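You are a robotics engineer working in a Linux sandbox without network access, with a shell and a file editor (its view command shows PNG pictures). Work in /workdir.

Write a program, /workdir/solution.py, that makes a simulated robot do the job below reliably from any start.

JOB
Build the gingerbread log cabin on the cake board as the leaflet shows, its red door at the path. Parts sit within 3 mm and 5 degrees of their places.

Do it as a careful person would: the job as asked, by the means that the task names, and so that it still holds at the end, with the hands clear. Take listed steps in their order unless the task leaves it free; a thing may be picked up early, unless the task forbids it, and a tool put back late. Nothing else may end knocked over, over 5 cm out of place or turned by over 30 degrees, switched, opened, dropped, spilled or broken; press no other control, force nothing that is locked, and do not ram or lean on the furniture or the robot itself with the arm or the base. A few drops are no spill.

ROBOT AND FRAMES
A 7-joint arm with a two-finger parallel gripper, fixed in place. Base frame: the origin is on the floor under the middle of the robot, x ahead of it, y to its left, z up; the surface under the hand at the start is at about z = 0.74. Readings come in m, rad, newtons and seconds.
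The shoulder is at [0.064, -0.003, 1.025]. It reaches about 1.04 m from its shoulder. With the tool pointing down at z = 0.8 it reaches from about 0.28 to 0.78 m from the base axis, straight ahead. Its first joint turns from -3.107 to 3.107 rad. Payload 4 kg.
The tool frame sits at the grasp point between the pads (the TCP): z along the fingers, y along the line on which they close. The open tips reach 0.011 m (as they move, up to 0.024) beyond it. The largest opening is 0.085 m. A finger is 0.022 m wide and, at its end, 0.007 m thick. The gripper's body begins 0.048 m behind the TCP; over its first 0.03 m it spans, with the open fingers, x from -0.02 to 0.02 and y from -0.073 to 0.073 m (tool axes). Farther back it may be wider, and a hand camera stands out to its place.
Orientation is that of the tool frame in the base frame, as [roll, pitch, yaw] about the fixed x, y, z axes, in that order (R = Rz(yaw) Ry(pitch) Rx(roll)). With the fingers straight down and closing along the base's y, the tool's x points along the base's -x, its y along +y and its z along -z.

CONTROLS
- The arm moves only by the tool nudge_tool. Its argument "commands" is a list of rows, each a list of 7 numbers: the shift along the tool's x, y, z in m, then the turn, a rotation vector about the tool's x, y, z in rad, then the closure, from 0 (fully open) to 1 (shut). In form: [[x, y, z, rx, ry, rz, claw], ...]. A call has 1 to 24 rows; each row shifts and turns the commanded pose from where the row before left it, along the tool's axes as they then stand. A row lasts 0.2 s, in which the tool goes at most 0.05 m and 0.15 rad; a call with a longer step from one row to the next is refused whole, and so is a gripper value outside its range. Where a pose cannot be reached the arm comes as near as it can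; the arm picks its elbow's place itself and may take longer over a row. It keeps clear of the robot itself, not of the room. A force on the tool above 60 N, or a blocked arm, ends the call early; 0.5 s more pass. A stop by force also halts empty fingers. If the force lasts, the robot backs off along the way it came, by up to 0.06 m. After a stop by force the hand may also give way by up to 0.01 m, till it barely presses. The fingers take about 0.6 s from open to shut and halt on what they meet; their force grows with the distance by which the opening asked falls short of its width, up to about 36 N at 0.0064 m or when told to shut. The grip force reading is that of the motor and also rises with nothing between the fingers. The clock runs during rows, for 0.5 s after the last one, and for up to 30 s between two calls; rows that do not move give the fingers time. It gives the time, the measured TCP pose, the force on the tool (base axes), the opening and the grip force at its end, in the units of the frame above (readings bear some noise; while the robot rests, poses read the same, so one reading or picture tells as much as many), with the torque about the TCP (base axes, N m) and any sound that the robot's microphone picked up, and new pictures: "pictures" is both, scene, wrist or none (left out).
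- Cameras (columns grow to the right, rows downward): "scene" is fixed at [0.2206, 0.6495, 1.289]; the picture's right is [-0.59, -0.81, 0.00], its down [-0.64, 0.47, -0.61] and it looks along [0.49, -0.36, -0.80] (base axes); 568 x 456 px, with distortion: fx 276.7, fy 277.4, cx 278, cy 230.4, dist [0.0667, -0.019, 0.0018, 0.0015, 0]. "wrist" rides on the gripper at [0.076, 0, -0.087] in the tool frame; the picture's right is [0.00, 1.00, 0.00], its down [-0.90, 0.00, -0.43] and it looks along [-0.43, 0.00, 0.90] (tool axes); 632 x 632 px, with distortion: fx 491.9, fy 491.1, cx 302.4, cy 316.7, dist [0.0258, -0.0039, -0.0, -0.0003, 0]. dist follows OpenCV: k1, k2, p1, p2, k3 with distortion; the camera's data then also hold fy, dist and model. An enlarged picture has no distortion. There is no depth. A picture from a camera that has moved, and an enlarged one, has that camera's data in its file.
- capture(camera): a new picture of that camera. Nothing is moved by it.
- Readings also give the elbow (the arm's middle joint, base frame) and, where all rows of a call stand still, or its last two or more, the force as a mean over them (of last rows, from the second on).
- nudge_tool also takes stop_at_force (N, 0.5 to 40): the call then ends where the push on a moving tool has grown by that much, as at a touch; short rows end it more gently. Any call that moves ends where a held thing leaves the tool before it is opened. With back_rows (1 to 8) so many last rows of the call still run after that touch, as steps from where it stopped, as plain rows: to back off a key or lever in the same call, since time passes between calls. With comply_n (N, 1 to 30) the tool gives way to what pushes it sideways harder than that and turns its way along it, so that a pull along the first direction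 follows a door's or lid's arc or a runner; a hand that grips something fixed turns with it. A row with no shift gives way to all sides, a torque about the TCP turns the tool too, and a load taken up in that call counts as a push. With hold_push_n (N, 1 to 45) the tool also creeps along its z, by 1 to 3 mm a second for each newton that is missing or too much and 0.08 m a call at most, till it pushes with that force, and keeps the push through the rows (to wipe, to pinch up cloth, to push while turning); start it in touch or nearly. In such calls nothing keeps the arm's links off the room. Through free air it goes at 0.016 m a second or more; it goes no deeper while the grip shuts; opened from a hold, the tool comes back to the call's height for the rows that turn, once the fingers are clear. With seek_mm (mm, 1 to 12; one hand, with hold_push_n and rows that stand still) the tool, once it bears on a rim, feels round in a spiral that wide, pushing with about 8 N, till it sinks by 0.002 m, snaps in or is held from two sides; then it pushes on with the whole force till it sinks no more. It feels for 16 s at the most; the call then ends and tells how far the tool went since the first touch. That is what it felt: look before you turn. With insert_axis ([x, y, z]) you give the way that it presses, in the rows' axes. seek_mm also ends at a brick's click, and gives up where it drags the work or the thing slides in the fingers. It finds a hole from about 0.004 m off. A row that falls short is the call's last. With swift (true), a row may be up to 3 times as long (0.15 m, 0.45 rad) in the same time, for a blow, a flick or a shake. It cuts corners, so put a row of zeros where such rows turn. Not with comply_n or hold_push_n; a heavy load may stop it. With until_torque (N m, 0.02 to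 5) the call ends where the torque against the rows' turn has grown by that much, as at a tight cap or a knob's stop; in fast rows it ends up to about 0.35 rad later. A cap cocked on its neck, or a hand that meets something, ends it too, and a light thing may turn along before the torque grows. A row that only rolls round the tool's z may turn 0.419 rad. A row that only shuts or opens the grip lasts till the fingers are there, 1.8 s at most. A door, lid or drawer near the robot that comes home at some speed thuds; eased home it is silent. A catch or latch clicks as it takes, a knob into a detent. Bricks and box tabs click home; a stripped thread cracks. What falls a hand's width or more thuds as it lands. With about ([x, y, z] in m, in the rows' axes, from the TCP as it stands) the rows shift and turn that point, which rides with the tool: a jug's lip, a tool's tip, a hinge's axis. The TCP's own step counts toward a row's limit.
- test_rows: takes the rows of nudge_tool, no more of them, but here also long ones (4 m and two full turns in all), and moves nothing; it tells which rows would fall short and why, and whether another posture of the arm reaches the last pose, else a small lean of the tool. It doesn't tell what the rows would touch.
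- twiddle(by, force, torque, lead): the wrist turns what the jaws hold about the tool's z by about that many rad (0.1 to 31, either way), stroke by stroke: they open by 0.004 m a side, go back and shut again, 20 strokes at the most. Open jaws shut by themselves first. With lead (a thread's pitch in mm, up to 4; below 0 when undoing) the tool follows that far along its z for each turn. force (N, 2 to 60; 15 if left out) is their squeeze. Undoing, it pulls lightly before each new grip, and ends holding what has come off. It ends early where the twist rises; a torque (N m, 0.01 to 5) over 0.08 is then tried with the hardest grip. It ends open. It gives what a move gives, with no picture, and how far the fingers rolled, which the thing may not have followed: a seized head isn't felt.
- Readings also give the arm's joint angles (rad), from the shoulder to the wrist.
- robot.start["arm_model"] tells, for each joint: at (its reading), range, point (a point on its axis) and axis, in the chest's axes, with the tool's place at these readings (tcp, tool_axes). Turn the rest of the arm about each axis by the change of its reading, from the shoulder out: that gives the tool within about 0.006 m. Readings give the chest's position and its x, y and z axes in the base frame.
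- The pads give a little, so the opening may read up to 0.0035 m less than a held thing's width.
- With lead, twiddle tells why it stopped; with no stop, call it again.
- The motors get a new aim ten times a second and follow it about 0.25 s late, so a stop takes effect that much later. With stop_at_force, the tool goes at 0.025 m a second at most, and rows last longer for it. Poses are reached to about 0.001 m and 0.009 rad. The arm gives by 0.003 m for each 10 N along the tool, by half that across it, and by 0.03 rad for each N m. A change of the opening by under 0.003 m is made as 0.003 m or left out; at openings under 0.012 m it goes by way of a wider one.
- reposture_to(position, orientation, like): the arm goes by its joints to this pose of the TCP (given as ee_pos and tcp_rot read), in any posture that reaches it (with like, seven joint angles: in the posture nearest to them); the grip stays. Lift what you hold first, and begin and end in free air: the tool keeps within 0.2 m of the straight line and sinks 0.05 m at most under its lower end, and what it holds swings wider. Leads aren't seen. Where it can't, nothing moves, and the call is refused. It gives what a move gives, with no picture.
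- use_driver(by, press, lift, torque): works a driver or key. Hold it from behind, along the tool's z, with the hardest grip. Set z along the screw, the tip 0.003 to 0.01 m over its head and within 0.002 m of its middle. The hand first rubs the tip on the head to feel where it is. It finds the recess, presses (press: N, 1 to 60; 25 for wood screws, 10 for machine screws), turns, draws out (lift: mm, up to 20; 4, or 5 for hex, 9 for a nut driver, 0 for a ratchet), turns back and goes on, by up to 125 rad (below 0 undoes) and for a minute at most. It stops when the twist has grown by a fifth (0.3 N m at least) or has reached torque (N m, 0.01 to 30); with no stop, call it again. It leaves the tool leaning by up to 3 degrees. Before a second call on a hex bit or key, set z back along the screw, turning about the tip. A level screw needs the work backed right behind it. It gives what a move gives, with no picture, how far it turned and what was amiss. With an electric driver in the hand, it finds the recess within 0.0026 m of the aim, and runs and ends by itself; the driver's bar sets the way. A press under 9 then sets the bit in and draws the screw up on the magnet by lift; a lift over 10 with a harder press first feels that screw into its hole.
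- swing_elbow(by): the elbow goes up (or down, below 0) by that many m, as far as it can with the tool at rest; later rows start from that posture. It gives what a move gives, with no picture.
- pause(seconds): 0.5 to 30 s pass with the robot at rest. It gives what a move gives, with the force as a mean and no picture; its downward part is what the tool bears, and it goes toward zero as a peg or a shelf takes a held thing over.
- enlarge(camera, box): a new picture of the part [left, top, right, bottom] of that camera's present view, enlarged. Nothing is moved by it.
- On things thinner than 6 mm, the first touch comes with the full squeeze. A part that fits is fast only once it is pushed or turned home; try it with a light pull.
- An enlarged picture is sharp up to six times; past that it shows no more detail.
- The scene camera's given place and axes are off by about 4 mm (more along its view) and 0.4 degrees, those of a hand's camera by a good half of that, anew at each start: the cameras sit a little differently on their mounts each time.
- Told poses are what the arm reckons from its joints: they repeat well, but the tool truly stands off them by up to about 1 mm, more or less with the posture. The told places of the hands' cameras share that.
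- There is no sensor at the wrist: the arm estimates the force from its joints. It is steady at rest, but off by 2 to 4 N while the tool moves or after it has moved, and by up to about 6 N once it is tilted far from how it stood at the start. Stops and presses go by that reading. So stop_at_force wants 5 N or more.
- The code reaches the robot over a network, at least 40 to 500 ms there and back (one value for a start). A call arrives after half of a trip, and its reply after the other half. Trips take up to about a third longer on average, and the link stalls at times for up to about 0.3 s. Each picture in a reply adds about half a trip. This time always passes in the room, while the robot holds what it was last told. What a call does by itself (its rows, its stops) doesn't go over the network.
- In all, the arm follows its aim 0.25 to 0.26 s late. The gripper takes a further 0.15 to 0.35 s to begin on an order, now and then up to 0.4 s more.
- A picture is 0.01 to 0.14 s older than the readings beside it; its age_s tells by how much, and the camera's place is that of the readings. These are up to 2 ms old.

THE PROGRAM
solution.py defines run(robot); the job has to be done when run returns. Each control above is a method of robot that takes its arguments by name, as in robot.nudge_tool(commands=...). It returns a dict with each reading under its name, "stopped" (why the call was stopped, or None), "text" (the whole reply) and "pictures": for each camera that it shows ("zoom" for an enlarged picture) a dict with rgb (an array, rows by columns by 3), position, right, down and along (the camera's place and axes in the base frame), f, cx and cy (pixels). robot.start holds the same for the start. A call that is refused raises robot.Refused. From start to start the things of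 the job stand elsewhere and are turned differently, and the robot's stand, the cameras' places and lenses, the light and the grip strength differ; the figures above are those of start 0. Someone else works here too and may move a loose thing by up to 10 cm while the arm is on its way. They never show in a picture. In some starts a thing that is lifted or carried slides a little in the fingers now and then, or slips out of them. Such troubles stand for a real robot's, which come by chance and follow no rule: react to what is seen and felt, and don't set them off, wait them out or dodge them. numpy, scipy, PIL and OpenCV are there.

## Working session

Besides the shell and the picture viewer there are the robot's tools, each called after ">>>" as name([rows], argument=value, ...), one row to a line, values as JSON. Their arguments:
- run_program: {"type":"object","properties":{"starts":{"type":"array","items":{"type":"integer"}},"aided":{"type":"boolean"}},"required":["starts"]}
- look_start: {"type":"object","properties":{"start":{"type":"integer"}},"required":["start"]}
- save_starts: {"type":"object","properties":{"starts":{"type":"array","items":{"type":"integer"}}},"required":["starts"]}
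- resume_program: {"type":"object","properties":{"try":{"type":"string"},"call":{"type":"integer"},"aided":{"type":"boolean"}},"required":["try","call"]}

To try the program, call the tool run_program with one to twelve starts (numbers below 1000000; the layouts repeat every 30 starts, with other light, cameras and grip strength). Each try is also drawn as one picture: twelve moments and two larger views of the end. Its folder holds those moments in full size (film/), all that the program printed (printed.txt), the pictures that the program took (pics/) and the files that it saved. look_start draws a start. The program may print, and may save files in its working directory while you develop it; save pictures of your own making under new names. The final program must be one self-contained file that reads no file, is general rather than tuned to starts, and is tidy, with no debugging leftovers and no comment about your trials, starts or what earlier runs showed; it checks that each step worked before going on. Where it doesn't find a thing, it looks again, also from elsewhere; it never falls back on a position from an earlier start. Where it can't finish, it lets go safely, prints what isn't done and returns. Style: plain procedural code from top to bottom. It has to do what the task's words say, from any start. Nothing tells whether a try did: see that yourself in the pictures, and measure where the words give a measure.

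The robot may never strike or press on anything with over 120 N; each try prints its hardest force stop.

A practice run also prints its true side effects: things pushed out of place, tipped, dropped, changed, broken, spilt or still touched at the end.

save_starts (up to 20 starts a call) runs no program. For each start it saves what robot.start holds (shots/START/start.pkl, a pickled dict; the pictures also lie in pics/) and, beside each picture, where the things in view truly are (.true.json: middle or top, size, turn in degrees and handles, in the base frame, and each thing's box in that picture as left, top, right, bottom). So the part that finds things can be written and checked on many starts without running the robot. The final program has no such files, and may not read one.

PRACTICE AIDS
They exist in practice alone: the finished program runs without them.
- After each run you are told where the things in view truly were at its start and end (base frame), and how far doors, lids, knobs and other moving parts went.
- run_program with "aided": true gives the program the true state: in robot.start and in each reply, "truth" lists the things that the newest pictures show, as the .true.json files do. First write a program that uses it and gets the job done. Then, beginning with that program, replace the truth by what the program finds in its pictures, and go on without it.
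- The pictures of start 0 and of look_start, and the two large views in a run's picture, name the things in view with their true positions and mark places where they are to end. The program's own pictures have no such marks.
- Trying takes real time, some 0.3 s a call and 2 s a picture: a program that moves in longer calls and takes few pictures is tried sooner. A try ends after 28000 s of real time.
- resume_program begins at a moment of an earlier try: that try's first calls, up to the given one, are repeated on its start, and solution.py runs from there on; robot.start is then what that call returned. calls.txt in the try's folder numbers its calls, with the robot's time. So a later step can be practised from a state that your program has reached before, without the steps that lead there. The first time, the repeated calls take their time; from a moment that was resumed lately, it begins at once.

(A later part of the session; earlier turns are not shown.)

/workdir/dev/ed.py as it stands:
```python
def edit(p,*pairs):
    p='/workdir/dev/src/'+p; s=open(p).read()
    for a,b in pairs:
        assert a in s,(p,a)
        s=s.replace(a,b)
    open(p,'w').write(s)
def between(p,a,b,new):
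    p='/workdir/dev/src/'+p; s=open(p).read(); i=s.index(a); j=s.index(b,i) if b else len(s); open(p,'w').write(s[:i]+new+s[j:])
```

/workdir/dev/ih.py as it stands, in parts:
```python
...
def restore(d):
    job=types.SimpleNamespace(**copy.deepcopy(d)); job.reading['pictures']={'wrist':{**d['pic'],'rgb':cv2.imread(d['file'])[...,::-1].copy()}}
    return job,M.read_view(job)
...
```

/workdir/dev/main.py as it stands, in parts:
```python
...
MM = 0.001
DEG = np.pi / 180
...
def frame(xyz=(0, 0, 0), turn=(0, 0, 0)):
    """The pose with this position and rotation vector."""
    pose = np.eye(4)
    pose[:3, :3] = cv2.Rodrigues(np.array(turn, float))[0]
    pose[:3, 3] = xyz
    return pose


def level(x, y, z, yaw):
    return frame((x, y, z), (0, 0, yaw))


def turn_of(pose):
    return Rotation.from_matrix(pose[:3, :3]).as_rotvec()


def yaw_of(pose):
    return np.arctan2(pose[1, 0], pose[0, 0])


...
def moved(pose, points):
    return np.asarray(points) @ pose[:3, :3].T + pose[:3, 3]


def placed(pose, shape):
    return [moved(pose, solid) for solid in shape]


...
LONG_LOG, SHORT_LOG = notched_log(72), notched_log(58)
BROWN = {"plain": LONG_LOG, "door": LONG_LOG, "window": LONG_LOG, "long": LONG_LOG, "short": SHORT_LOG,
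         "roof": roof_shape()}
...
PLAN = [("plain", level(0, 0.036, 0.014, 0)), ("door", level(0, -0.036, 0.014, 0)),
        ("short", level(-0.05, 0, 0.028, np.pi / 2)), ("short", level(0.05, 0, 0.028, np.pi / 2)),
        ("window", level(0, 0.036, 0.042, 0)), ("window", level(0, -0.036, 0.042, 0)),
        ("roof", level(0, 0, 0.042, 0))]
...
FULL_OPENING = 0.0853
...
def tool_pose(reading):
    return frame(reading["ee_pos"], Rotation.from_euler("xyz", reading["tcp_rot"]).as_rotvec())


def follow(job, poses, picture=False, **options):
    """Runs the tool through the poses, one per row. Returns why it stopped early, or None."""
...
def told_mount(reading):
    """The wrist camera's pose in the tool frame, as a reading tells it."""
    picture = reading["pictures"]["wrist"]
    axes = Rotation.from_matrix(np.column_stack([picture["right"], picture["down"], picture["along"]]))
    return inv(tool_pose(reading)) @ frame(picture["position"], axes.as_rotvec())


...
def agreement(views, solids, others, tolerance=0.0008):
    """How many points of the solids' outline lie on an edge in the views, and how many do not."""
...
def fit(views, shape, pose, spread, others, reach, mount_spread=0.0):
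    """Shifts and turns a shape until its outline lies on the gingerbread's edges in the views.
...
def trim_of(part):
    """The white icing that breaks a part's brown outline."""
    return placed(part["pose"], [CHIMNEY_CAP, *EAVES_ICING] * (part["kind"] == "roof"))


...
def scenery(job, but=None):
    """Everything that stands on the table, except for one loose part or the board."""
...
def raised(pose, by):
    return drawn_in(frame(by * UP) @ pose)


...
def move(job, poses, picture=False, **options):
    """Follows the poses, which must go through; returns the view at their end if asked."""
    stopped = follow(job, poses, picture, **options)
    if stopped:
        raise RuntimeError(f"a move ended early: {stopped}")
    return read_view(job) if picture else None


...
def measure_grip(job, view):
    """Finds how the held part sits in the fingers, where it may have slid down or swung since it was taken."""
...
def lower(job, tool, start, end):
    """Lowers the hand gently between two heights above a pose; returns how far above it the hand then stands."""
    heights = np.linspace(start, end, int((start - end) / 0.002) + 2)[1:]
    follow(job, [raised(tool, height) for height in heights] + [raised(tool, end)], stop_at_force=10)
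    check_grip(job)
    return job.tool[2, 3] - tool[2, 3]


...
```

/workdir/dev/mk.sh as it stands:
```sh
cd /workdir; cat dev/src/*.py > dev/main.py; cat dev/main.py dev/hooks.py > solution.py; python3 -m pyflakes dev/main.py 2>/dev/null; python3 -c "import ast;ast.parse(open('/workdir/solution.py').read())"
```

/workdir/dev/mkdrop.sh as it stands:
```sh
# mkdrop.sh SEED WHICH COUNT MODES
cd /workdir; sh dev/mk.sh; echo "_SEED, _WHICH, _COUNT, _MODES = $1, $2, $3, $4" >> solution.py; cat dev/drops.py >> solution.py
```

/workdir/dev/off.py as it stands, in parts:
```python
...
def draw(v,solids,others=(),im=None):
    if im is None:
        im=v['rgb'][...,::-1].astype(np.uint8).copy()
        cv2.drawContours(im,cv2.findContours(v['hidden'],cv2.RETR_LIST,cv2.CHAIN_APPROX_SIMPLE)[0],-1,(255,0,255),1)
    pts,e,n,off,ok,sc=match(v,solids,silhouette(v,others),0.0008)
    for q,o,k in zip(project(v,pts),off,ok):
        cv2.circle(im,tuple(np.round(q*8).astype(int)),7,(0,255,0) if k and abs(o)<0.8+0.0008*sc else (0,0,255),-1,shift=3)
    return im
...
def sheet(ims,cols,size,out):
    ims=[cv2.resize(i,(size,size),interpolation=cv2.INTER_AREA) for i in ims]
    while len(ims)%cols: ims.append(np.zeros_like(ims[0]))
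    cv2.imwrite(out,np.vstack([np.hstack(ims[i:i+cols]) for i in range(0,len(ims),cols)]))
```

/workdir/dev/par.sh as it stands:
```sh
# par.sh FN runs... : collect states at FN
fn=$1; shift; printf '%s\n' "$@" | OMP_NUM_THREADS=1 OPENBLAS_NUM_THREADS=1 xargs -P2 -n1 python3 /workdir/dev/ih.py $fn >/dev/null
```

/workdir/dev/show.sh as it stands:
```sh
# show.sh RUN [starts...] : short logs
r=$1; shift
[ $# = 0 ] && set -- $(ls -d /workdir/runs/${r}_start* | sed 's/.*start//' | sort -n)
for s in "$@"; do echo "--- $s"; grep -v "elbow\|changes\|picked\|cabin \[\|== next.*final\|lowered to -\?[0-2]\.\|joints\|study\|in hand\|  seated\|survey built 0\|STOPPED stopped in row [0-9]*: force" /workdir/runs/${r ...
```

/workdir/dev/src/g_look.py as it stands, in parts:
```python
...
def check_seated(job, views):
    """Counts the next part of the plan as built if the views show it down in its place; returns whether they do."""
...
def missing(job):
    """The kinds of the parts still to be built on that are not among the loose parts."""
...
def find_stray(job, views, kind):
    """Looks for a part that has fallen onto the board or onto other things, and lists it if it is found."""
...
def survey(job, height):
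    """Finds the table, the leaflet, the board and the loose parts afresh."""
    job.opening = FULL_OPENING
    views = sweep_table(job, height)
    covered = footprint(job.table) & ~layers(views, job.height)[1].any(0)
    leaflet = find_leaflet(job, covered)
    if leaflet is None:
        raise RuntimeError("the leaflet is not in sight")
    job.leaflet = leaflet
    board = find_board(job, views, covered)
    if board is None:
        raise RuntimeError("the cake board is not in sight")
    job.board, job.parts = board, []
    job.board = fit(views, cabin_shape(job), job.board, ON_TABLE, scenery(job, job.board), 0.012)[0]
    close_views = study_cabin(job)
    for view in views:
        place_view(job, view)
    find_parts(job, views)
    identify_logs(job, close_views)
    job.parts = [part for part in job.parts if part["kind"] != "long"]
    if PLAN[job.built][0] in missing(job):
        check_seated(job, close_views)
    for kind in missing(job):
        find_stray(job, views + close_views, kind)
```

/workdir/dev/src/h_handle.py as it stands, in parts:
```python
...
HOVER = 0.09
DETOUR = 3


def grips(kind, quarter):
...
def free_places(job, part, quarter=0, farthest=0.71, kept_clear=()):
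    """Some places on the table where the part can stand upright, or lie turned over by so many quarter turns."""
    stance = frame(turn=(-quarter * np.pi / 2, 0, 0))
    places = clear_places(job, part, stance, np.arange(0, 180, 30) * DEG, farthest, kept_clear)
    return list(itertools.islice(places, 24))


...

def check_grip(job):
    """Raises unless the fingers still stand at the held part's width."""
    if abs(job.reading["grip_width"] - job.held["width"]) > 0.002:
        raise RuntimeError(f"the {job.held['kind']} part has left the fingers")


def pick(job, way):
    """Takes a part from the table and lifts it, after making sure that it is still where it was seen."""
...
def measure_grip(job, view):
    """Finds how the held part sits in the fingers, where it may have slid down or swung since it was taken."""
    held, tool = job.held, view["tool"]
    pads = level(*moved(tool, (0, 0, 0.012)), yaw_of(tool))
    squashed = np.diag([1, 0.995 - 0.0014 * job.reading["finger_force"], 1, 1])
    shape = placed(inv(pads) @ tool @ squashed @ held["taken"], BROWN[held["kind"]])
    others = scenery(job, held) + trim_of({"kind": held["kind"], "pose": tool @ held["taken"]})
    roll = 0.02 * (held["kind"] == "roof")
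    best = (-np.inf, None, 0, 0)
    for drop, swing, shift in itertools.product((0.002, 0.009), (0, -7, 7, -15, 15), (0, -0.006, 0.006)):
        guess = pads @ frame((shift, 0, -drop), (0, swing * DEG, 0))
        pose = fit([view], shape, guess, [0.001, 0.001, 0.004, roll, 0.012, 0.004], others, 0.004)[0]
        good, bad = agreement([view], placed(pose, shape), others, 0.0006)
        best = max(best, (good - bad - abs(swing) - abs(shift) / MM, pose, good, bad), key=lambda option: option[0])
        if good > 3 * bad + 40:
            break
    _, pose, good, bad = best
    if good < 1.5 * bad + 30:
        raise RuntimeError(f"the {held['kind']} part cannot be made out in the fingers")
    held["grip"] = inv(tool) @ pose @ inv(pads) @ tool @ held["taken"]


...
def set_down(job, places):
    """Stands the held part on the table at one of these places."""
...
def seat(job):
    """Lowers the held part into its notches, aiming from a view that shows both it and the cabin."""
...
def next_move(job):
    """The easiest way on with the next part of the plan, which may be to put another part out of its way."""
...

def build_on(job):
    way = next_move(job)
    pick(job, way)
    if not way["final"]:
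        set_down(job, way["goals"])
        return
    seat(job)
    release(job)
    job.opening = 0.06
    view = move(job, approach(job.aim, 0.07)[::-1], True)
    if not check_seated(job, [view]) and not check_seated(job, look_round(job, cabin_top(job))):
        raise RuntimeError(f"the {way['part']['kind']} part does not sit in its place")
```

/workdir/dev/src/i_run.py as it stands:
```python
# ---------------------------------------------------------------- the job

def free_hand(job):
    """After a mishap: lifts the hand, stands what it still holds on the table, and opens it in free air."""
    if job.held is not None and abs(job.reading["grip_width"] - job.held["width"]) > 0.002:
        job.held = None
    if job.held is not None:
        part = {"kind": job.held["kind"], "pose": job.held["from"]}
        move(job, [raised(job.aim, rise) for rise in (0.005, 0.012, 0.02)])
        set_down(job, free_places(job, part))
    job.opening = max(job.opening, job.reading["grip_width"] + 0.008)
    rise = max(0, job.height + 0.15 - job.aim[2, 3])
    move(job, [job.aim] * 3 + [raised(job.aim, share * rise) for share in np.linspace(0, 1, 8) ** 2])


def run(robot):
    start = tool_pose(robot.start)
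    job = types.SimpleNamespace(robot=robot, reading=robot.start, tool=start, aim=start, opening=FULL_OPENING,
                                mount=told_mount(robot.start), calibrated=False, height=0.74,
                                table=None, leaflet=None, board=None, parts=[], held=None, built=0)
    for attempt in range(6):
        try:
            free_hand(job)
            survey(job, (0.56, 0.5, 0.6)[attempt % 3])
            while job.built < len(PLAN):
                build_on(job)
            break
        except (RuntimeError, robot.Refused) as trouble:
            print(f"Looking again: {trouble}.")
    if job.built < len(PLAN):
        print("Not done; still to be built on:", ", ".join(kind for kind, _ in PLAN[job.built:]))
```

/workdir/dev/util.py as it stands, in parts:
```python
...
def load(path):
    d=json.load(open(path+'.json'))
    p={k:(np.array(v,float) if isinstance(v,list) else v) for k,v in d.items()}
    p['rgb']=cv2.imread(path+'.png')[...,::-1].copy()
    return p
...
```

```bash
cd /workdir; sh dev/par.sh lower runs/017_start{43,34,41,15,17,18,19,4}; cat > dev/t29.py <<'E'
import sys; sys.path.insert(0,'/workdir/dev')
from ih import *
np.set_printoptions(precision=1,suppress=True,linewidth=250)
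for run in sys.argv[1:]:
    out=[]
    for k,d in enumerate(pickle.load(open(f'runs/{run}/lower.pkl','rb'))):
        tool,a,b=d['args']
        if a>0.02: continue
        P=raised(tool,a)@d['held']['grip']; Q=d['tool']@d['held']['grip']; E=inv(P)@Q
        out.append(f"{d['built']}:{E[:2,3]*1000}{turn_of(E)/DEG}")
    print(run[4:],*out)
E
python3 dev/t29.py 017_start{43,34,41,15,17,18,19,4}
```

```text
start43 0:[0.3 0.1][-0.1  0.1  0.3] 1:[-0.2 -0.6][-0.  -0.4  0.1] 2:[1.4 0.3][ 0.1 -0.2  0.1] 3:[ 0.5 -0.3][-0.1 -0.2  0.2] 4:[-0.4  1. ][-0.1 -0.2 -0.2] 5:[-0.1  0. ][0.2 0.1 0. ] 6:[-0.2 -0.1][-0.2  0.2 -0.3] 6:[-0.3  0.7][ 0.2 -0.2  0.1]
start34 0:[0.1 0.1][ 0.1  0.2 -0. ] 1:[-0.2 -0.1][-0.3 -0.1  0. ] 2:[ 0.5 -0.2][ 0.2 -0.2 -0. ] 3:[-0.9  0.2][0.2 0.1 0.2] 4:[-0.5  0.1][0.1 0.2 0. ] 5:[-0.  -0.1][ 0.   0.  -0.1] 6:[ 0.2 -0.1][-0.1  0.1 -0.1]
start41 0:[-0.2 -0.1][ 0.2 -0.1  0.3] 1:[-0.4 -0.1][0.2 0.  0.2] 2:[ 1.1 -0.5][-0.2 -0.3 -0.2] 3:[-0.7 -0.5][-0.   0.2 -0.2] 4:[-0.1 -0.4][ 0.1  0.  -0.2] 5:[-0.2  0.5][0.2 0.1 0.2] 6:[ 0.6 -0.4][ 0.   0.  -0.2]
start15 0:[0.  0.2][ 0.3  0.2 -0.1] 1:[-0.3 -0.3][0.  0.1 0.1] 2:[ 0.2 -0.1][ 0.2 -0.2 -0.1] 3:[0.6 0. ][-0.1 -0.2 -0. ] 4:[ 0.5 -0.2][0.1 0.  0.2] 5:[ 0.2 -0. ][ 0.2 -0.2  0. ] 6:[ 0.6 -0.5][ 0.  -0.2 -0.1]
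start17 0:[-0.2 -0.1][-0.   0.2  0.2] 1:[ 0.2 -0.4][ 0.1 -0.1 -0.4] 2:[ 0.  -0.4][ 0.2 -0.   0.1] 3:[-0.8 -0.1][ 0.1 -0.  -0.1] 4:[0.6 0.3][ 0.   0.2 -0.2] 5:[ 0.4 -0.4][ 0.  -0.2 -0.1] 6:[0.2 0.5][ 0.1 -0.  -0.2]
start18 0:[0.  0.1][0.  0.  0.2] 1:[ 0.5 -0.6][-0.1 -0.4 -0.2] 2:[-0.1  0.3][ 0.1 -0.  -0.1] 3:[-0.4 -0.2][-0.  0. -0.] 4:[-0.2  0.5][ 0.1  0.1 -0.1] 5:[ 0.3 -0.5][-0.1  0.1 -0.3] 6:[ 0.2 -0.3][ 0.1 -0.1  0.1]
start19 0:[0.5 0.2][-0.   0.2 -0.3] 1:[-0.1  0.5][0.2 0.  0.2] 2:[ 0. -0.][ 0. -0. -0.] 3:[0.2 0.1][0.1 0.3 0.2] 4:[0.3 0.1][-0.  -0.2  0. ] 5:[-0.6 -0.8][-0.1 -0.1  0.1] 6:[-0.5 -0.6][-0.3  0.1 -0.2]
start4 0:[0.3 0.7][ 0.1 -0.   0. ] 1:[-0.2  0.2][-0.  -0.2 -0. ] 2:[-0.1 -0.3][ 0.1 -0.1  0.1] 3:[-0.8  0.4][ 0.1 -0.1 -0. ] 4:[ 0.7 -0.1][ 0.  -0.2 -0.1] 5:[-0.1  0.3][ 0.  -0.1  0.1] 6:[ 0.5 -0.4][-0.  -0.1  0.1] 6:[-0.3  0.1][-0.   0.3 -0.2]
```

```bash
cd /workdir; cat > dev/t30.py <<'E'
import sys; sys.path.insert(0,'/workdir/dev')
from ih import *
np.set_printoptions(precision=1,suppress=True,linewidth=250)
d=pickle.load(open(f'runs/017_start43/measure_grip.pkl','rb'))[-1]
job,view=restore(d)
held, tool = job.held, view["tool"]
pads = level(*moved(tool, (0, 0, 0.012)), yaw_of(tool))
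squashed = np.diag([1, 0.995 - 0.0014 * job.reading["finger_force"], 1, 1])
shape = placed(inv(pads) @ tool @ squashed @ held["taken"], BROWN[held["kind"]])
ims=[]
for drop,roll in itertools.product((.002,.009),(0,-2.5,2.5)):
    guess = pads @ frame((0, 0, -drop), (roll*DEG, 0, 0))
    others = scenery(job, held) + trim_of({"kind": held["kind"], "pose": guess@inv(pads)@tool @ held["taken"]})
    pose = fit([view], shape, guess, [0.001, 0.001, 0.004, .02, 0.012, 0.004], others, 0.004)[0]
    E=inv(held['taken'])@inv(tool) @ pose @ inv(pads) @ tool @ held["taken"]
    print(drop,roll,agreement([view], placed(pose, shape), others, 0.0006),E[:3,3]*1000,turn_of(E)/DEG)
    ims.append(draw(view,placed(pose,shape),others))
sheet(ims[:3],3,500,'dev/a.png')
E
python3 dev/t30.py
```

```text
0.002 0 (np.int64(103), np.int64(43)) [-1.8  1.1 -6.4] [1.6 0.2 0.4]
0.002 -2.5 (np.int64(116), np.int64(2)) [0.4 3.  0.4] [ 2.3 -0.3  0.1]
0.002 2.5 (np.int64(82), np.int64(62)) [-1.5  0.9 -6.5] [0.5 0.  0.2]
0.009 0 (np.int64(102), np.int64(45)) [-1.9  1.1 -6.5] [1.6 0.2 0.4]
0.009 -2.5 (np.int64(104), np.int64(42)) [-1.9  4.9 -6.1] [ 2.4  0.2 -0.3]
0.009 2.5 (np.int64(83), np.int64(62)) [-1.6  0.8 -6.8] [0.3 0.2 0.2]
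```

View /workdir/dev/a.png

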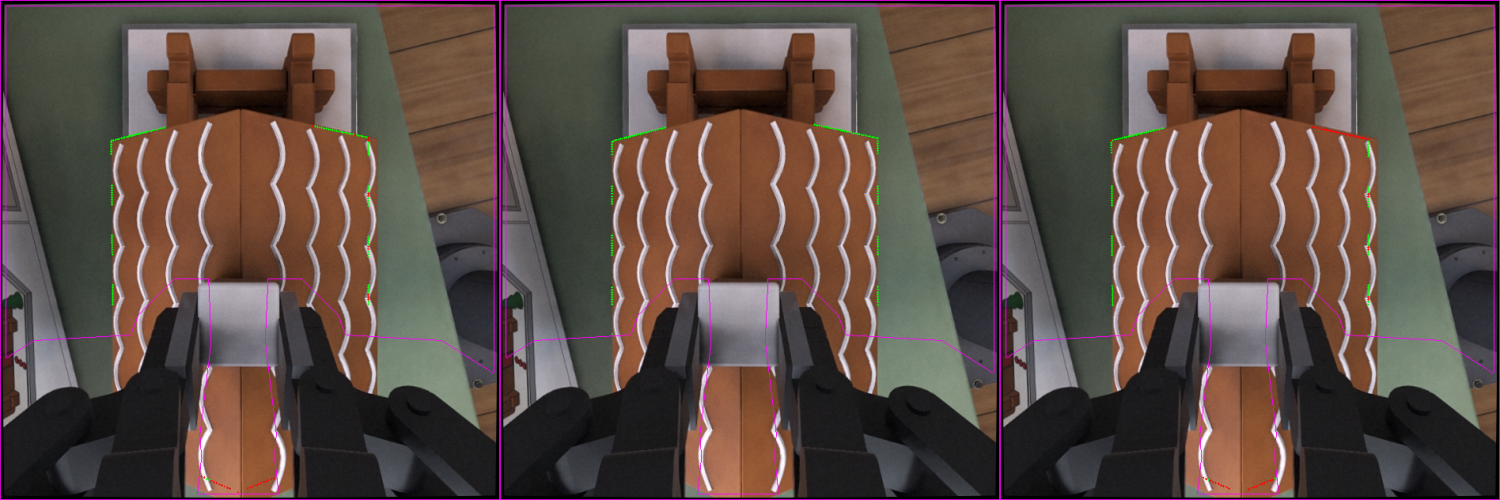

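```bash
cd /workdir; cat > /tmp/e1.py <<'E'
import sys; sys.path.insert(0,'/workdir/dev')
from ed import *
H='dev/src/h_handle.py'; G='dev/src/g_look.py'; R='dev/src/i_run.py'
edit(H,
('''def check_grip(job):
    """Raises unless the fingers still stand at the held part's width."""
    if abs(job.reading["grip_width"] - job.held["width"]) > 0.002:
''','''def holding(job):
    """Whether the fingers still stand at the width of the part that they took."""
    return job.held is not None and job.reading["grip_width"] > job.held["width"] - 0.002


def check_grip(job):
    if not holding(job):
'''),
('''    others = scenery(job, held) + trim_of({"kind": held["kind"], "pose": tool @ held["taken"]})
    roll = 0.02 * (held["kind"] == "roof")
    best = (-np.inf, None, 0, 0)
    for drop, swing, shift in itertools.product((0.002, 0.009), (0, -7, 7, -15, 15), (0, -0.006, 0.006)):
        guess = pads @ frame((shift, 0, -drop), (0, swing * DEG, 0))
        pose = fit([view], shape, guess, [0.001, 0.001, 0.004, roll, 0.012, 0.004], others, 0.004)[0]
        good, bad = agreement([view], placed(pose, shape), others, 0.0006)
        best = max(best, (good - bad - abs(swing) - abs(shift) / MM, pose, good, bad), key=lambda option: option[0])
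        if good > 3 * bad + 40:
''','''    rolls = (0, -2.5, 2.5) if held["kind"] == "roof" else (0,)
    spread = [0.001, 0.001, 0.004, 0.02 * (held["kind"] == "roof"), 0.012, 0.004]
    best = (-np.inf, None, 0, 0)
    for shift, swing, drop, roll in itertools.product((0, -0.006, 0.006), (0, -7, 7, -15, 15), (0.002, 0.009), rolls):
        guess = pads @ frame((shift, 0, -drop), (roll * DEG, swing * DEG, 0))
        others = scenery(job, held) + trim_of({**held, "pose": guess @ inv(pads) @ tool @ held["taken"]})
        pose = fit([view], shape, guess, spread, others, 0.004)[0]
        good, bad = agreement([view], placed(pose, shape), others, 0.0006)
        best = max(best, (good - bad - abs(swing) - abs(shift) / MM, pose, good, bad), key=lambda option: option[0])
        if good > 5 * bad + 40:
'''))
edit(G,
('''    job.parts = [part for part in job.parts if part["kind"] != "long"]
    if PLAN[job.built][0] in missing(job):
        check_seated(job, close_views)
    for kind in missing(job):
        find_stray(job, views + close_views, kind)
''','''    if PLAN[job.built][0] in missing(job):
        check_seated(job, close_views)
    unnamed = [part for part in job.parts if part["kind"] == "long"]
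    names = {kind for kind in missing(job) if BROWN[kind] is LONG_LOG}
    if unnamed and len(names) > 1:
        raise RuntimeError("the long logs cannot be told apart")
    for part, name in itertools.product(unnamed, names):
        part["kind"] = name
    for kind in missing(job):
        find_stray(job, views + close_views, kind)
'''))
open(R,'w').write('''# ---------------------------------------------------------------- the job

SURVEY_HEIGHTS = (0.56, 0.5, 0.6, 0.53, 0.46)
MOST_MOVES = 8


def free_hand(job):
    """Stands what the hand still holds on the table, else on whatever is below it, and lifts the hand clear."""
    if holding(job):
        try:
            move(job, [raised(job.aim, rise) for rise in (0.005, 0.012, 0.02)])
            set_down(job, free_places(job, {"kind": job.held["kind"], "pose": job.held["from"]}))
        except RuntimeError as trouble:
            print(f"Putting the part down here: {trouble}.")
    if holding(job):
        follow(job, [raised(job.aim, -depth) for depth in np.arange(0, job.aim[2, 3] - job.height, 0.004)],
               stop_at_force=8)
    job.held, job.opening = None, max(job.opening, job.reading["grip_width"] + 0.008)
    rise = max(0, job.height + 0.17 - job.aim[2, 3])
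    move(job, [job.aim] * 4 + [raised(job.aim, share * rise) for share in np.linspace(0, 1, 9) ** 2])


def run(robot):
    start = tool_pose(robot.start)
    job = types.SimpleNamespace(robot=robot, reading=robot.start, tool=start, aim=start, opening=FULL_OPENING,
                                mount=told_mount(robot.start), calibrated=False, height=0.74,
                                table=None, leaflet=None, board=None, parts=[], held=None, built=0)
    setbacks = [0] * len(PLAN)
    while job.built < len(PLAN) and setbacks[job.built] < len(SURVEY_HEIGHTS):
        try:
            free_hand(job)
            survey(job, SURVEY_HEIGHTS[setbacks[job.built]])
            while job.built < len(PLAN):
                build_on(job)
        except (RuntimeError, robot.Refused) as trouble:
            print(f"Looking again: {trouble}.")
            setbacks[min(job.built, len(PLAN) - 1)] += 1
    try:
        free_hand(job)
    except (RuntimeError, robot.Refused) as trouble:
        print(f"The hand may not be clear: {trouble}.")
    if job.built < len(PLAN):
        print("Not done; still to be built on:", ", ".join(kind for kind, _ in PLAN[job.built:]))
    else:
        print("The cabin is built.")
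''')
edit(H,
('''def build_on(job):
    way = next_move(job)
    pick(job, way)
    if not way["final"]:
        set_down(job, way["goals"])
        return
    seat(job)
''','''def build_on(job):
    """Puts the next part of the plan in its place, first moving it or others as need be, and checks that it sits."""
    for _ in range(MOST_MOVES):
        way = next_move(job)
        pick(job, way)
        if way["final"]:
            break
        set_down(job, way["goals"])
    else:
        raise RuntimeError("moving the parts about leads nowhere")
    seat(job)
'''),('DETOUR = 3\n','DETOUR = 3\nMOST_MOVES = 5\n'))
edit(R,('MOST_MOVES = 8\n',''))
E
python3 /tmp/e1.py; sh dev/mkdrop.sh 2 "[0,1,2,3,4,5,6]" 2 "['late','any']"
```

```text
Traceback (most recent call last):
  File "/tmp/e1.py", line 4, in <module>
    edit(H,
    ~~~~^^^
  File "/workdir/dev/ed.py", line 2, in edit
    p='/workdir/dev/src/'+p; s=open(p).read()
                               ~~~~^^^
FileNotFoundError: [Errno 2] No such file or directory: '/workdir/dev/src/dev/src/h_handle.py'
```

>>> run_program(starts=[30,31,32,33,35,36,37,38], aided=true)

```text
start 30: the program ran to its end; ended at 565 s after 197 calls; force stops 0; side effects: none; picture: runs/018_start30/film.png
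truly, at the start (base frame, m): cake board middle [0.574, 0.313, 0.764], turned -55.0 degrees; door log middle [0.384, 0.454, 0.754], turned -41.0 degrees; long log middle [0.642, 0.079, 0.754], turned 119.0 degrees; short log middle [0.35, 0.587, 0.754], turned -12.0 degrees; window log middle [0.326, 0.429, 0.754], turned -45.0 degrees; short log middle [0.829, 0.049, 0.754], turned 64.0 degrees; window log middle [0.459, 0.502, 0.754], turned 161.0 degrees; cabin roof middle [0.745, 0.169, 0.784], turned 37.0 degrees
truly, at the end (base frame, m): cake board middle [0.574, 0.313, 0.764], turned -55.0 degrees; door log middle [0.545, 0.293, 0.766], turned 125.0 degrees; long log middle [0.604, 0.335, 0.766], turned -55.0 degrees; short log middle [0.546, 0.354, 0.78], turned -145.0 degrees; window log middle [0.546, 0.293, 0.794], turned 125.0 degrees; short log middle [0.603, 0.273, 0.78], turned 35.0 degrees; window log middle [0.603, 0.333, 0.794], turned -55.0 degrees; cabin roof middle [0.574, 0.313, 0.838], turned -55.0 degrees; cabin leaflet middle [0.712, 0.43, 0.888], turned -45.0 degrees
Looking again: the window part has left the fingers.
Looking again: the window part has left the fingers.

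start 31: the program ran to its end; ended at 454 s after 161 calls; force stops 0; side effects: none; picture: runs/018_start31/film.png
truly, at the start (base frame, m): cake board middle [0.529, 0.349, 0.764], turned -50.0 degrees; door log middle [0.343, 0.534, 0.754], turned -47.0 degrees; long log middle [0.645, 0.083, 0.754], turned 138.0 degrees; short log middle [0.203, 0.566, 0.754], turned 6.0 degrees; window log middle [0.295, 0.47, 0.754], turned -20.0 degrees; short log middle [0.785, 0.001, 0.754], turned -10.0 degrees; window log middle [0.38, 0.625, 0.754], turned 87.0 degrees; cabin roof middle [0.72, 0.176, 0.784], turned -22.0 degrees
truly, at the end (base frame, m): cake board middle [0.529, 0.349, 0.764], turned -50.0 degrees; door log middle [0.502, 0.326, 0.766], turned 130.0 degrees; long log middle [0.557, 0.372, 0.766], turned -50.0 degrees; short log middle [0.497, 0.388, 0.78], turned 40.0 degrees; window log middle [0.556, 0.372, 0.794], turned 130.0 degrees; short log middle [0.561, 0.311, 0.78], turned 40.0 degrees; window log middle [0.502, 0.327, 0.794], turned -50.0 degrees; cabin roof middle [0.528, 0.35, 0.838], turned 130.0 degrees; cabin leaflet middle [0.68, 0.466, 0.888], turned -45.0 degrees
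Looking again: the short part has left the fingers.
Looking again: a move ended early: stopped in row 8: the held thing left the tool; the commanded pose is now the measured one.
Looking again: it found no way there; nothing moved.

start 32: the program ran to its end; ended at 547 s after 187 calls; force stops 0; side effects: none; picture: runs/018_start32/film.png
truly, at the start (base frame, m): cake board middle [0.562, 0.239, 0.764], turned -52.0 degrees; door log middle [0.452, 0.406, 0.754], turned -168.0 degrees; long log middle [0.659, 0.037, 0.754], turned -33.0 degrees; short log middle [0.307, 0.594, 0.754], turned 1.0 degrees; window log middle [0.284, 0.425, 0.754], turned -56.0 degrees; short log middle [0.771, -0.098, 0.754], turned 165.0 degrees; window log middle [0.416, 0.565, 0.754], turned -116.0 degrees; cabin roof middle [0.837, 0.027, 0.784], turned 137.0 degrees; inner lid middle [-0.015, 0.728, 0.747], turned -45.0 degrees
truly, at the end (base frame, m): cake board middle [0.562, 0.239, 0.764], turned -52.0 degrees; short log middle [0.532, 0.28, 0.78], turned 38.0 degrees; window log middle [0.535, 0.218, 0.794], turned 128.0 degrees; window log middle [0.591, 0.262, 0.794], turned 128.0 degrees; cabin roof middle [0.563, 0.239, 0.838], turned 128.0 degrees; cabin leaflet middle [0.677, 0.398, 0.888], turned -45.0 degrees
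Looking again: the plain part has left the fingers.
Looking again: the short part has left the fingers.
Looking again: the short part is out of reach.

start 33: the program ran to its end; ended at 492 s after 156 calls; force stops 0; side effects: none; picture: runs/018_start33/film.png
truly, at the start (base frame, m): cake board middle [0.703, 0.282, 0.764], turned -44.0 degrees; door log middle [0.383, 0.458, 0.754], turned -122.0 degrees; long log middle [0.749, 0.022, 0.754], turned 121.0 degrees; short log middle [0.491, 0.552, 0.754], turned -163.0 degrees; window log middle [0.483, 0.386, 0.754], turned -23.0 degrees; short log middle [0.963, 0.142, 0.754], turned -9.0 degrees; window log middle [0.567, 0.445, 0.754], turned -48.0 degrees; cabin roof middle [0.842, 0.09, 0.784], turned 139.0 degrees
truly, at the end (base frame, m): cake board middle [0.703, 0.282, 0.764], turned -44.0 degrees; door log middle [0.679, 0.257, 0.766], turned 136.0 degrees; long log middle [0.729, 0.309, 0.766], turned 136.0 degrees; short log middle [0.668, 0.318, 0.78], turned -134.0 degrees; window log middle [0.729, 0.308, 0.794], turned -44.0 degrees; window log middle [0.68, 0.257, 0.794], turned 136.0 degrees; cabin roof middle [0.704, 0.283, 0.838], turned 136.0 degrees; cabin leaflet middle [0.825, 0.397, 0.888], turned -45.0 degrees
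Looking again: the door part has left the fingers.
Looking again: the window part has left the fingers.

start 35: the program ran to its end; ended at 454 s after 155 calls; force stops 0; side effects: none; picture: runs/018_start35/film.png
truly, at the start (base frame, m): cake board middle [0.501, 0.299, 0.764], turned -40.0 degrees; door log middle [0.316, 0.417, 0.754], turned -24.0 degrees; long log middle [0.524, 0.093, 0.754], turned -35.0 degrees; short log middle [0.334, 0.56, 0.754], turned -144.0 degrees; window log middle [0.198, 0.432, 0.754], turned 140.0 degrees; short log middle [0.766, -0.003, 0.754], turned 112.0 degrees; window log middle [0.458, 0.608, 0.754], turned 105.0 degrees; cabin roof middle [0.675, 0.139, 0.784], turned 21.0 degrees; cabin leaflet middle [0.683, 0.383, 0.888], turned -47.0 degrees
truly, at the end (base frame, m): cake board middle [0.501, 0.299, 0.764], turned -40.0 degrees; door log middle [0.478, 0.272, 0.766], turned 140.0 degrees; long log middle [0.525, 0.327, 0.766], turned 140.0 degrees; short log middle [0.463, 0.332, 0.78], turned -130.0 degrees; window log middle [0.525, 0.326, 0.794], turned -40.0 degrees; window log middle [0.479, 0.272, 0.794], turned -40.0 degrees; cabin roof middle [0.502, 0.299, 0.838], turned -40.0 degrees; cabin leaflet middle [0.683, 0.383, 0.888], turned -47.0 degrees
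Looking again: the short part has left the fingers.
Looking again: the window part has left the fingers.

start 36: the program ran to its end; ended at 441 s after 155 calls; force stops 0; side effects: none; picture: runs/018_start36/film.png
truly, at the start (base frame, m): cake board middle [0.531, 0.214, 0.764], turned -41.0 degrees; door log middle [0.337, 0.333, 0.754], turned -50.0 degrees; long log middle [0.634, 0.011, 0.754], turned 148.0 degrees; short log middle [0.203, 0.504, 0.754], turned -103.0 degrees; window log middle [0.266, 0.35, 0.754], turned -48.0 degrees; short log middle [0.837, -0.028, 0.754], turned 10.0 degrees; window log middle [0.338, 0.396, 0.754], turned -38.0 degrees; cabin roof middle [0.723, 0.078, 0.784], turned -46.0 degrees; cabin leaflet middle [0.631, 0.373, 0.888], turned -44.0 degrees
truly, at the end (base frame, m): cake board middle [0.531, 0.214, 0.764], turned -41.0 degrees; door log middle [0.508, 0.187, 0.766], turned 139.0 degrees; long log middle [0.555, 0.242, 0.766], turned -41.0 degrees; short log middle [0.494, 0.247, 0.78], turned -131.0 degrees; window log middle [0.509, 0.187, 0.794], turned 139.0 degrees; window log middle [0.555, 0.241, 0.794], turned 139.0 degrees; cabin roof middle [0.532, 0.214, 0.838], turned -41.0 degrees; cabin leaflet middle [0.631, 0.373, 0.888], turned -44.0 degrees
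Looking again: the door part has left the fingers.
Looking again: the window part has left the fingers.

start 37: the program ran to its end; ended at 474 s after 163 calls; force stops 0; side effects: none; picture: runs/018_start37/film.png
truly, at the start (base frame, m): cake board middle [0.651, 0.23, 0.764], turned 151.0 degrees; door log middle [0.459, 0.427, 0.754], turned -54.0 degrees; long log middle [0.772, -0.005, 0.754], turned -44.0 degrees; short log middle [0.399, 0.59, 0.754], turned 105.0 degrees; window log middle [0.384, 0.381, 0.754], turned -46.0 degrees; short log middle [0.883, -0.078, 0.754], turned -96.0 degrees; window log middle [0.534, 0.553, 0.754], turned 29.0 degrees; cabin roof middle [0.934, 0.086, 0.784], turned 141.0 degrees
truly, at the end (base frame, m): cake board middle [0.651, 0.23, 0.764], turned 151.0 degrees; door log middle [0.669, 0.262, 0.766], turned 151.0 degrees; long log middle [0.635, 0.199, 0.766], turned -29.0 degrees; short log middle [0.696, 0.207, 0.78], turned 61.0 degrees; window log middle [0.635, 0.2, 0.794], turned 151.0 degrees; short log middle [0.608, 0.256, 0.78], turned -119.0 degrees; window log middle [0.67, 0.262, 0.794], turned -29.0 degrees; cabin roof middle [0.652, 0.231, 0.838], turned 151.0 degrees; cabin leaflet middle [0.748, 0.394, 0.888], turned -45.0 degrees
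Looking again: the short part has left the fingers.
Looking again: the window part has left the fingers.

start 38: the program ran to its end; ended at 704 s after 227 calls; force stops 0; side effects: none; picture: runs/018_start38/film.png
truly, at the start (base frame, m): cake board middle [0.63, 0.203, 0.764], turned -47.0 degrees; door log middle [0.447, 0.362, 0.754], turned 117.0 degrees; long log middle [0.717, -0.005, 0.754], turned -63.0 degrees; short log middle [0.338, 0.458, 0.754], turned 87.0 degrees; window log middle [0.39, 0.282, 0.754], turned -11.0 degrees; short log middle [0.839, -0.091, 0.754], turned 139.0 degrees; window log middle [0.525, 0.524, 0.754], turned 162.0 degrees; cabin roof middle [0.939, 0.005, 0.784], turned 106.0 degrees
truly, at the end (base frame, m): cake board middle [0.63, 0.203, 0.764], turned -47.0 degrees; short log middle [0.596, 0.238, 0.78], turned 43.0 degrees; window log middle [0.606, 0.177, 0.794], turned 134.0 degrees; window log middle [0.657, 0.226, 0.794], turned 134.0 degrees; cabin roof middle [0.632, 0.201, 0.838], turned 134.0 degrees; cabin leaflet middle [0.748, 0.324, 0.888], turned -45.0 degrees
Looking again: the short part has left the fingers.
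Looking again: the window part has left the fingers.
Looking again: the roof part does not go into its notches.
```

```bash
cd /workdir; sed -i "s#H='dev/src/h_handle.py'; G='dev/src/g_look.py'; R='dev/src/i_run.py'#H='h_handle.py'; G='g_look.py'; R='i_run.py'#; s#open(R,'w')#open('/workdir/dev/src/'+R,'w')#" /tmp/e1.py; python3 /tmp/e1.py; sh dev/mk.sh; W=170 N=22 sh dev/show.sh 018 | grep -v "RAISED in seat : the .* has left\|\] end"
```

```text
--- 30
[ 76/p28  104s] FORCED DROP late window [567.7 325.6 834. ]
[ 91/p37  125s]   UNSEATED [ -0.8  -2.2 -15.3]mm [ 1.2  0.3 -0.1]deg 245/170 3
[ 94/p40  132s] STRAY window [568.2 325.1 808.2]mm [ -0.6  -0.2 -39.6]deg 459/39 408/101 460/39 107/321 463/40 408/101 462/39 108/317
[ 94/p40  132s] survey built 4 roof [745.4 169. ] 36; window [326.3 428.5] 135; window [568.2 325.1] -40
[106/p44  156s]   UNSEATED [-0.3  0.8  3.1]mm [ 0.  -3.3  0.1]deg 308/0 1
[115/p49  166s] FORCED DROP any window [444.5 353.4 834.6]
[125/p55  186s] survey built 5 roof [746.4 169.3] 36; window [432.8 371.7] 36 z747 up[0. 1. 0.]
[125/p55  188s] == next 5 window MOVE cost 7.0 pitch 90 skew [0. 0. 0.] open 44
[135/p57  199s] == next 5 window MOVE cost 0.7 pitch 90 skew [0. 0. 0.] open 44
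[146/p59  211s] == next 5 window MOVE cost 4.1 pitch 40 skew [0. 0. 0.] open 29
[181/p68  249s]   lowered to 6.3 off [1.3 0.4]
[186/p69  256s]   lowered to 10.2 off [0.5 0.7]
[190/p70  262s]   lowered to 7.0 off [-0.6  0.7]
--- 31
[ 45/p20   68s]   UNSEATED [0.5 0.2 2.3]mm [ 0.1 -2.7 -0.3]deg 331/2 1
[ 66/p29   93s] FORCED DROP any short [598.7 184.6 831.4]
[ 82/p39  117s] survey built 3 roof [721.3 175.5] 158; window [294.9 469.8] 160; window [380.7 625.5] 87; short [596.  183.3] 23
[ 90/p42  127s]   lowered to 6.9 off [0.2 0.6]
[116/p50  154s] STOPPED stopped in row 8: the held thing left the tool [-1.6, -0.7, -0.3] 0.0092 [0.4156, 0.5563, 0.8792]
[116/p50  154s] SOUND ['heard: thud']
[116/p50  154s] RAISED in move : a move ended early: stopped in row 8: the held thing left the tool; the commanded pose is now the measured one
[131/p59  176s] survey built 5 roof [721.1 175.5] 158; window [404.8 586.3] 66
[143/p63  190s]   UNSEATED [1.  0.3 2.7]mm [ 0.1 -2.6 -0.2]deg 288/1 1
--- 32
[ 26/p13   44s] FORCED DROP late plain [563.5 238.  820. ]
[ 42/p23   70s]   UNSEATED [-0. -0.  0.]mm [ 0.  0. -0.]deg 0/625 3
[ 45/p26   78s] STRAY plain [563.6 238.1 780.2]mm [ -0.1  -0.1 -51.9]deg 721/0 237/321 721/0 216/360 719/0 295/385 721/0 212/364
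[ 85/p40  120s] FORCED DROP late short [615.4 157.2 834.4]
[ 98/p48  141s] survey built 3 roof [834.8  28.1] 136; window [282.4 425.8] 124; window [415.  565.2] 64; short [639.4 153.8] 20 z747 up[0. 1. 0.]
[ 98/p48  143s] RAISED in next_move : the short part is out of reach
[113/p58  169s]   UNSEATED [ -0.7  -1.1 -19.2]mm [0.8 2.9 0.7]deg 260/141 3
[116/p61  178s] STRAY short [637.3 153.4 756.3]mm [-74.5  -6.5  18.4]deg 229/25 187/25 230/25 317/5 229/25 188/22 229/25 318/5
[116/p61  178s] survey built 3 roof [836.7  29.1] 137; window [414.4 565.3] 64; window [282.5 425.8] 124; plain [624.6 152.8] 16 z747 up[0. 1. 0.]; short [637.3 153.4] 17
[116/p61  181s] == next 3 short MOVE cost 1.2 pitch 90 skew [ 0.  0. -0.] open 44
[126/p63  193s] == next 3 short MOVE cost 4.9 pitch 55 skew [ 0. -0.  0.] open 29
--- 33
[ 39/p18   61s] FORCED DROP any door [636.9 319.1 804.7]
[ 59/p30   95s]   UNSEATED [-0.  0.  0.]mm [ 0.  0. -0.]deg 0/585 3
[ 62/p33  103s] STRAY door [631.5 325.3 773.5]mm [ -8.8 -14.3 -21.5]deg 640/22 454/301 638/22 164/498 638/22 475/293 640/20 150/516
[ 62/p33  103s] survey built 1 roof [841.9  90.9] 139; window [566.7 445.3] 132; window [482.7 385.9] 157; short [963.  143.6] 171; short [490.6 552. ] 18; door [631.5 32
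[119/p51  171s] FORCED DROP late window [700.9 286.1 864.8]
[129/p57  186s]   UNSEATED [ -0.1  -1.6 -10. ]mm [ 1.4 -0.6 -0.2]deg 228/173 3
[133/p60  194s] STRAY window [701.3 286.1 809.6]mm [ -0.1  -0.5 -43.9]deg 469/45 472/45 472/45 98/363 472/46 473/45 471/46 129/342
[133/p60  194s] survey built 5 roof [842.1  91.8] 139; window [701.3 286.1] -44
--- 35
[ 63/p26   88s] FORCED DROP late short [498.7 295.2 834.4]
[ 80/p36  112s]   UNSEATED [ -1.   -0.  -25.6]mm [0.2 2.8 0.1]deg 346/96 3
[ 84/p39  120s] STRAY short [498.8 295.1 795.5]mm [-0.1 -0.4 50.1]deg 446/5 447/5 236/247 156/284 446/5 447/5 228/201 157/285
[ 84/p39  120s] survey built 3 roof [675.8 139.1] 21; window [457.9 607.9] 105; window [198.2 432.6] 140; short [498.8 295.1] 50
[101/p45  138s] FORCED DROP any window [307.8 383.7 810.9]
[115/p53  157s] survey built 4 roof [675.7 140.5] 21; window [306.7 385. ] 75; window [458.4 607.8] 105
[148/p64  196s]   lowered to 5.5 off [ 0.6 -0. ]
--- 36
[ 37/p16   59s] FORCED DROP late door [483.4 197.6 805.1]
[ 54/p25   83s]   UNSEATED [ 0.3 -1.4  6.5]mm [0.  2.2 3.6]deg 110/548 3
[ 58/p28   93s] STRAY door [483.7 198.1 779.9]mm [ -0.1   0.  -25.7]deg 563/3 390/210 561/3 169/450 560/3 389/205 562/3 175/441
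[ 58/p28   93s] survey built 1 roof [721.3  79.2] 134; window [337.5 395.6] 142; window [265.  349.1] 132; short [836.1 -27.5] 9; short [201.2 502.5] 77; door [483.7 198.
[ 98/p42  142s] FORCED DROP late window [515.3 228.1 834.4]
[110/p49  159s]   UNSEATED [ -0.4  -0.1 -23.7]mm [ 0.4 -2.9 -0.1]deg 432/57 3
[114/p52  166s] STRAY window [516.  227.8 807.6]mm [ -0.2  -0.1 -26.2]deg 355/63 230/215 355/63 132/322 355/63 230/205 356/62 133/319
[114/p52  166s] survey built 4 roof [719.8  76.9] 134; window [265.3 349. ] 131; window [516.  227.8] -26
[148/p63  213s]   lowered to 4.1 off [1.1 2.6]
--- 37
[ 46/p20   67s] FORCED DROP late short [584.4 199.6 815.8]
[ 62/p30   93s]   UNSEATED [  0.5   0.5 -14.9]mm [-0.3  0.2  0.1]deg 447/105 3
[ 65/p33  102s] STRAY short [547.3 208.9 758. ]mm [-74.8 -59.7  60.1]deg 299/325 588/40 588/44 621/13 300/322 504/120 587/43 621/13
[ 65/p33  102s] survey built 2 roof [933.6  85.9] 141; window [533.3 553.3] 29; window [383.5 380.7] 134; short [884.1 -77. ] 84; short [547.3 208.9] 77 z758 up[-0. -1.  
[ 65/p33  105s] == next 2 short MOVE cost 2.3 pitch 90 skew [-0.  0.  0.] open 35
[ 75/p35  119s] == next 2 short MOVE cost 4.3 pitch 45 skew [0. 0. 0.] open 29
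[117/p47  167s] FORCED DROP any window [471.6 315.8 809.2]
[129/p55  190s] survey built 4 roof [932.9  86.1] 141; window [470.6 316.4] 75; window [533.6 553.4] 29
--- 38
[ 53/p21   79s] FORCED DROP late short [601.9 241.3 816.2]
[ 72/p31  105s]   UNSEATED [ 7.  -2.5  9.7]mm [0.1 5.3 4.2]deg 323/0 3
[ 77/p34  113s] STRAY short [602.9 242.2 789.7]mm [-2.6  5.1 47.9]deg 332/1 335/1 304/47 165/232 334/1 332/1 305/47 166/233
[ 77/p34  113s] survey built 2 roof [938.1   5.1] 106; window [525.3 523.3] 162; window [390.3 281. ] 169; short [838.7 -90.9] 140; short [602.9 242.2] 48
[105/p44  154s] FORCED DROP late window [569.8 190.1 827.7]
[118/p51  171s]   UNSEATED [  0.4  -0.  -28. ]mm [-0.1 -0.1  0.1]deg 528/8 3
[122/p54  180s] STRAY window [580.4 157.1 776.2]mm [-49.1  71.7 -52.5]deg 454/28 481/1 224/296 408/84 460/19 482/1 170/310 408/84
[122/p54  180s] survey built 4 roof [938.6   5.6] 106; window [525.  523.7] 162; window [580.4 157.1] -85 z776 up[-0.4 -0.9  0.1]
[134/p58  202s] == next 5 window MOVE cost 2.1 pitch 90 skew [-0.  0.  0.] open 39
[146/p60  216s] == next 5 window MOVE cost 5.1 pitch 55 skew [0. 0. 0.] open 29
[179/p69  254s]   lowered to 5.3 off [1.  1.1]
[183/p70  259s]   lowered to 5.2 off [ 0.6 -0.5]
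[187/p71  264s]   lowered to 5.9 off [ 0.6 -0.2]
[191/p72  270s]   lowered to 5.6 off [-0.6  0.4]
[192/p72  271s] RAISED in seat : the roof part does not go into its notches
[207/p78  290s] survey built 6 roof [765.7   8.5] 135
[216/p81  301s]   lowered to 4.7 off [1.6 2.1]
[220/p82  306s]   lowered to 6.1 off [-0.6 -0.1]
```

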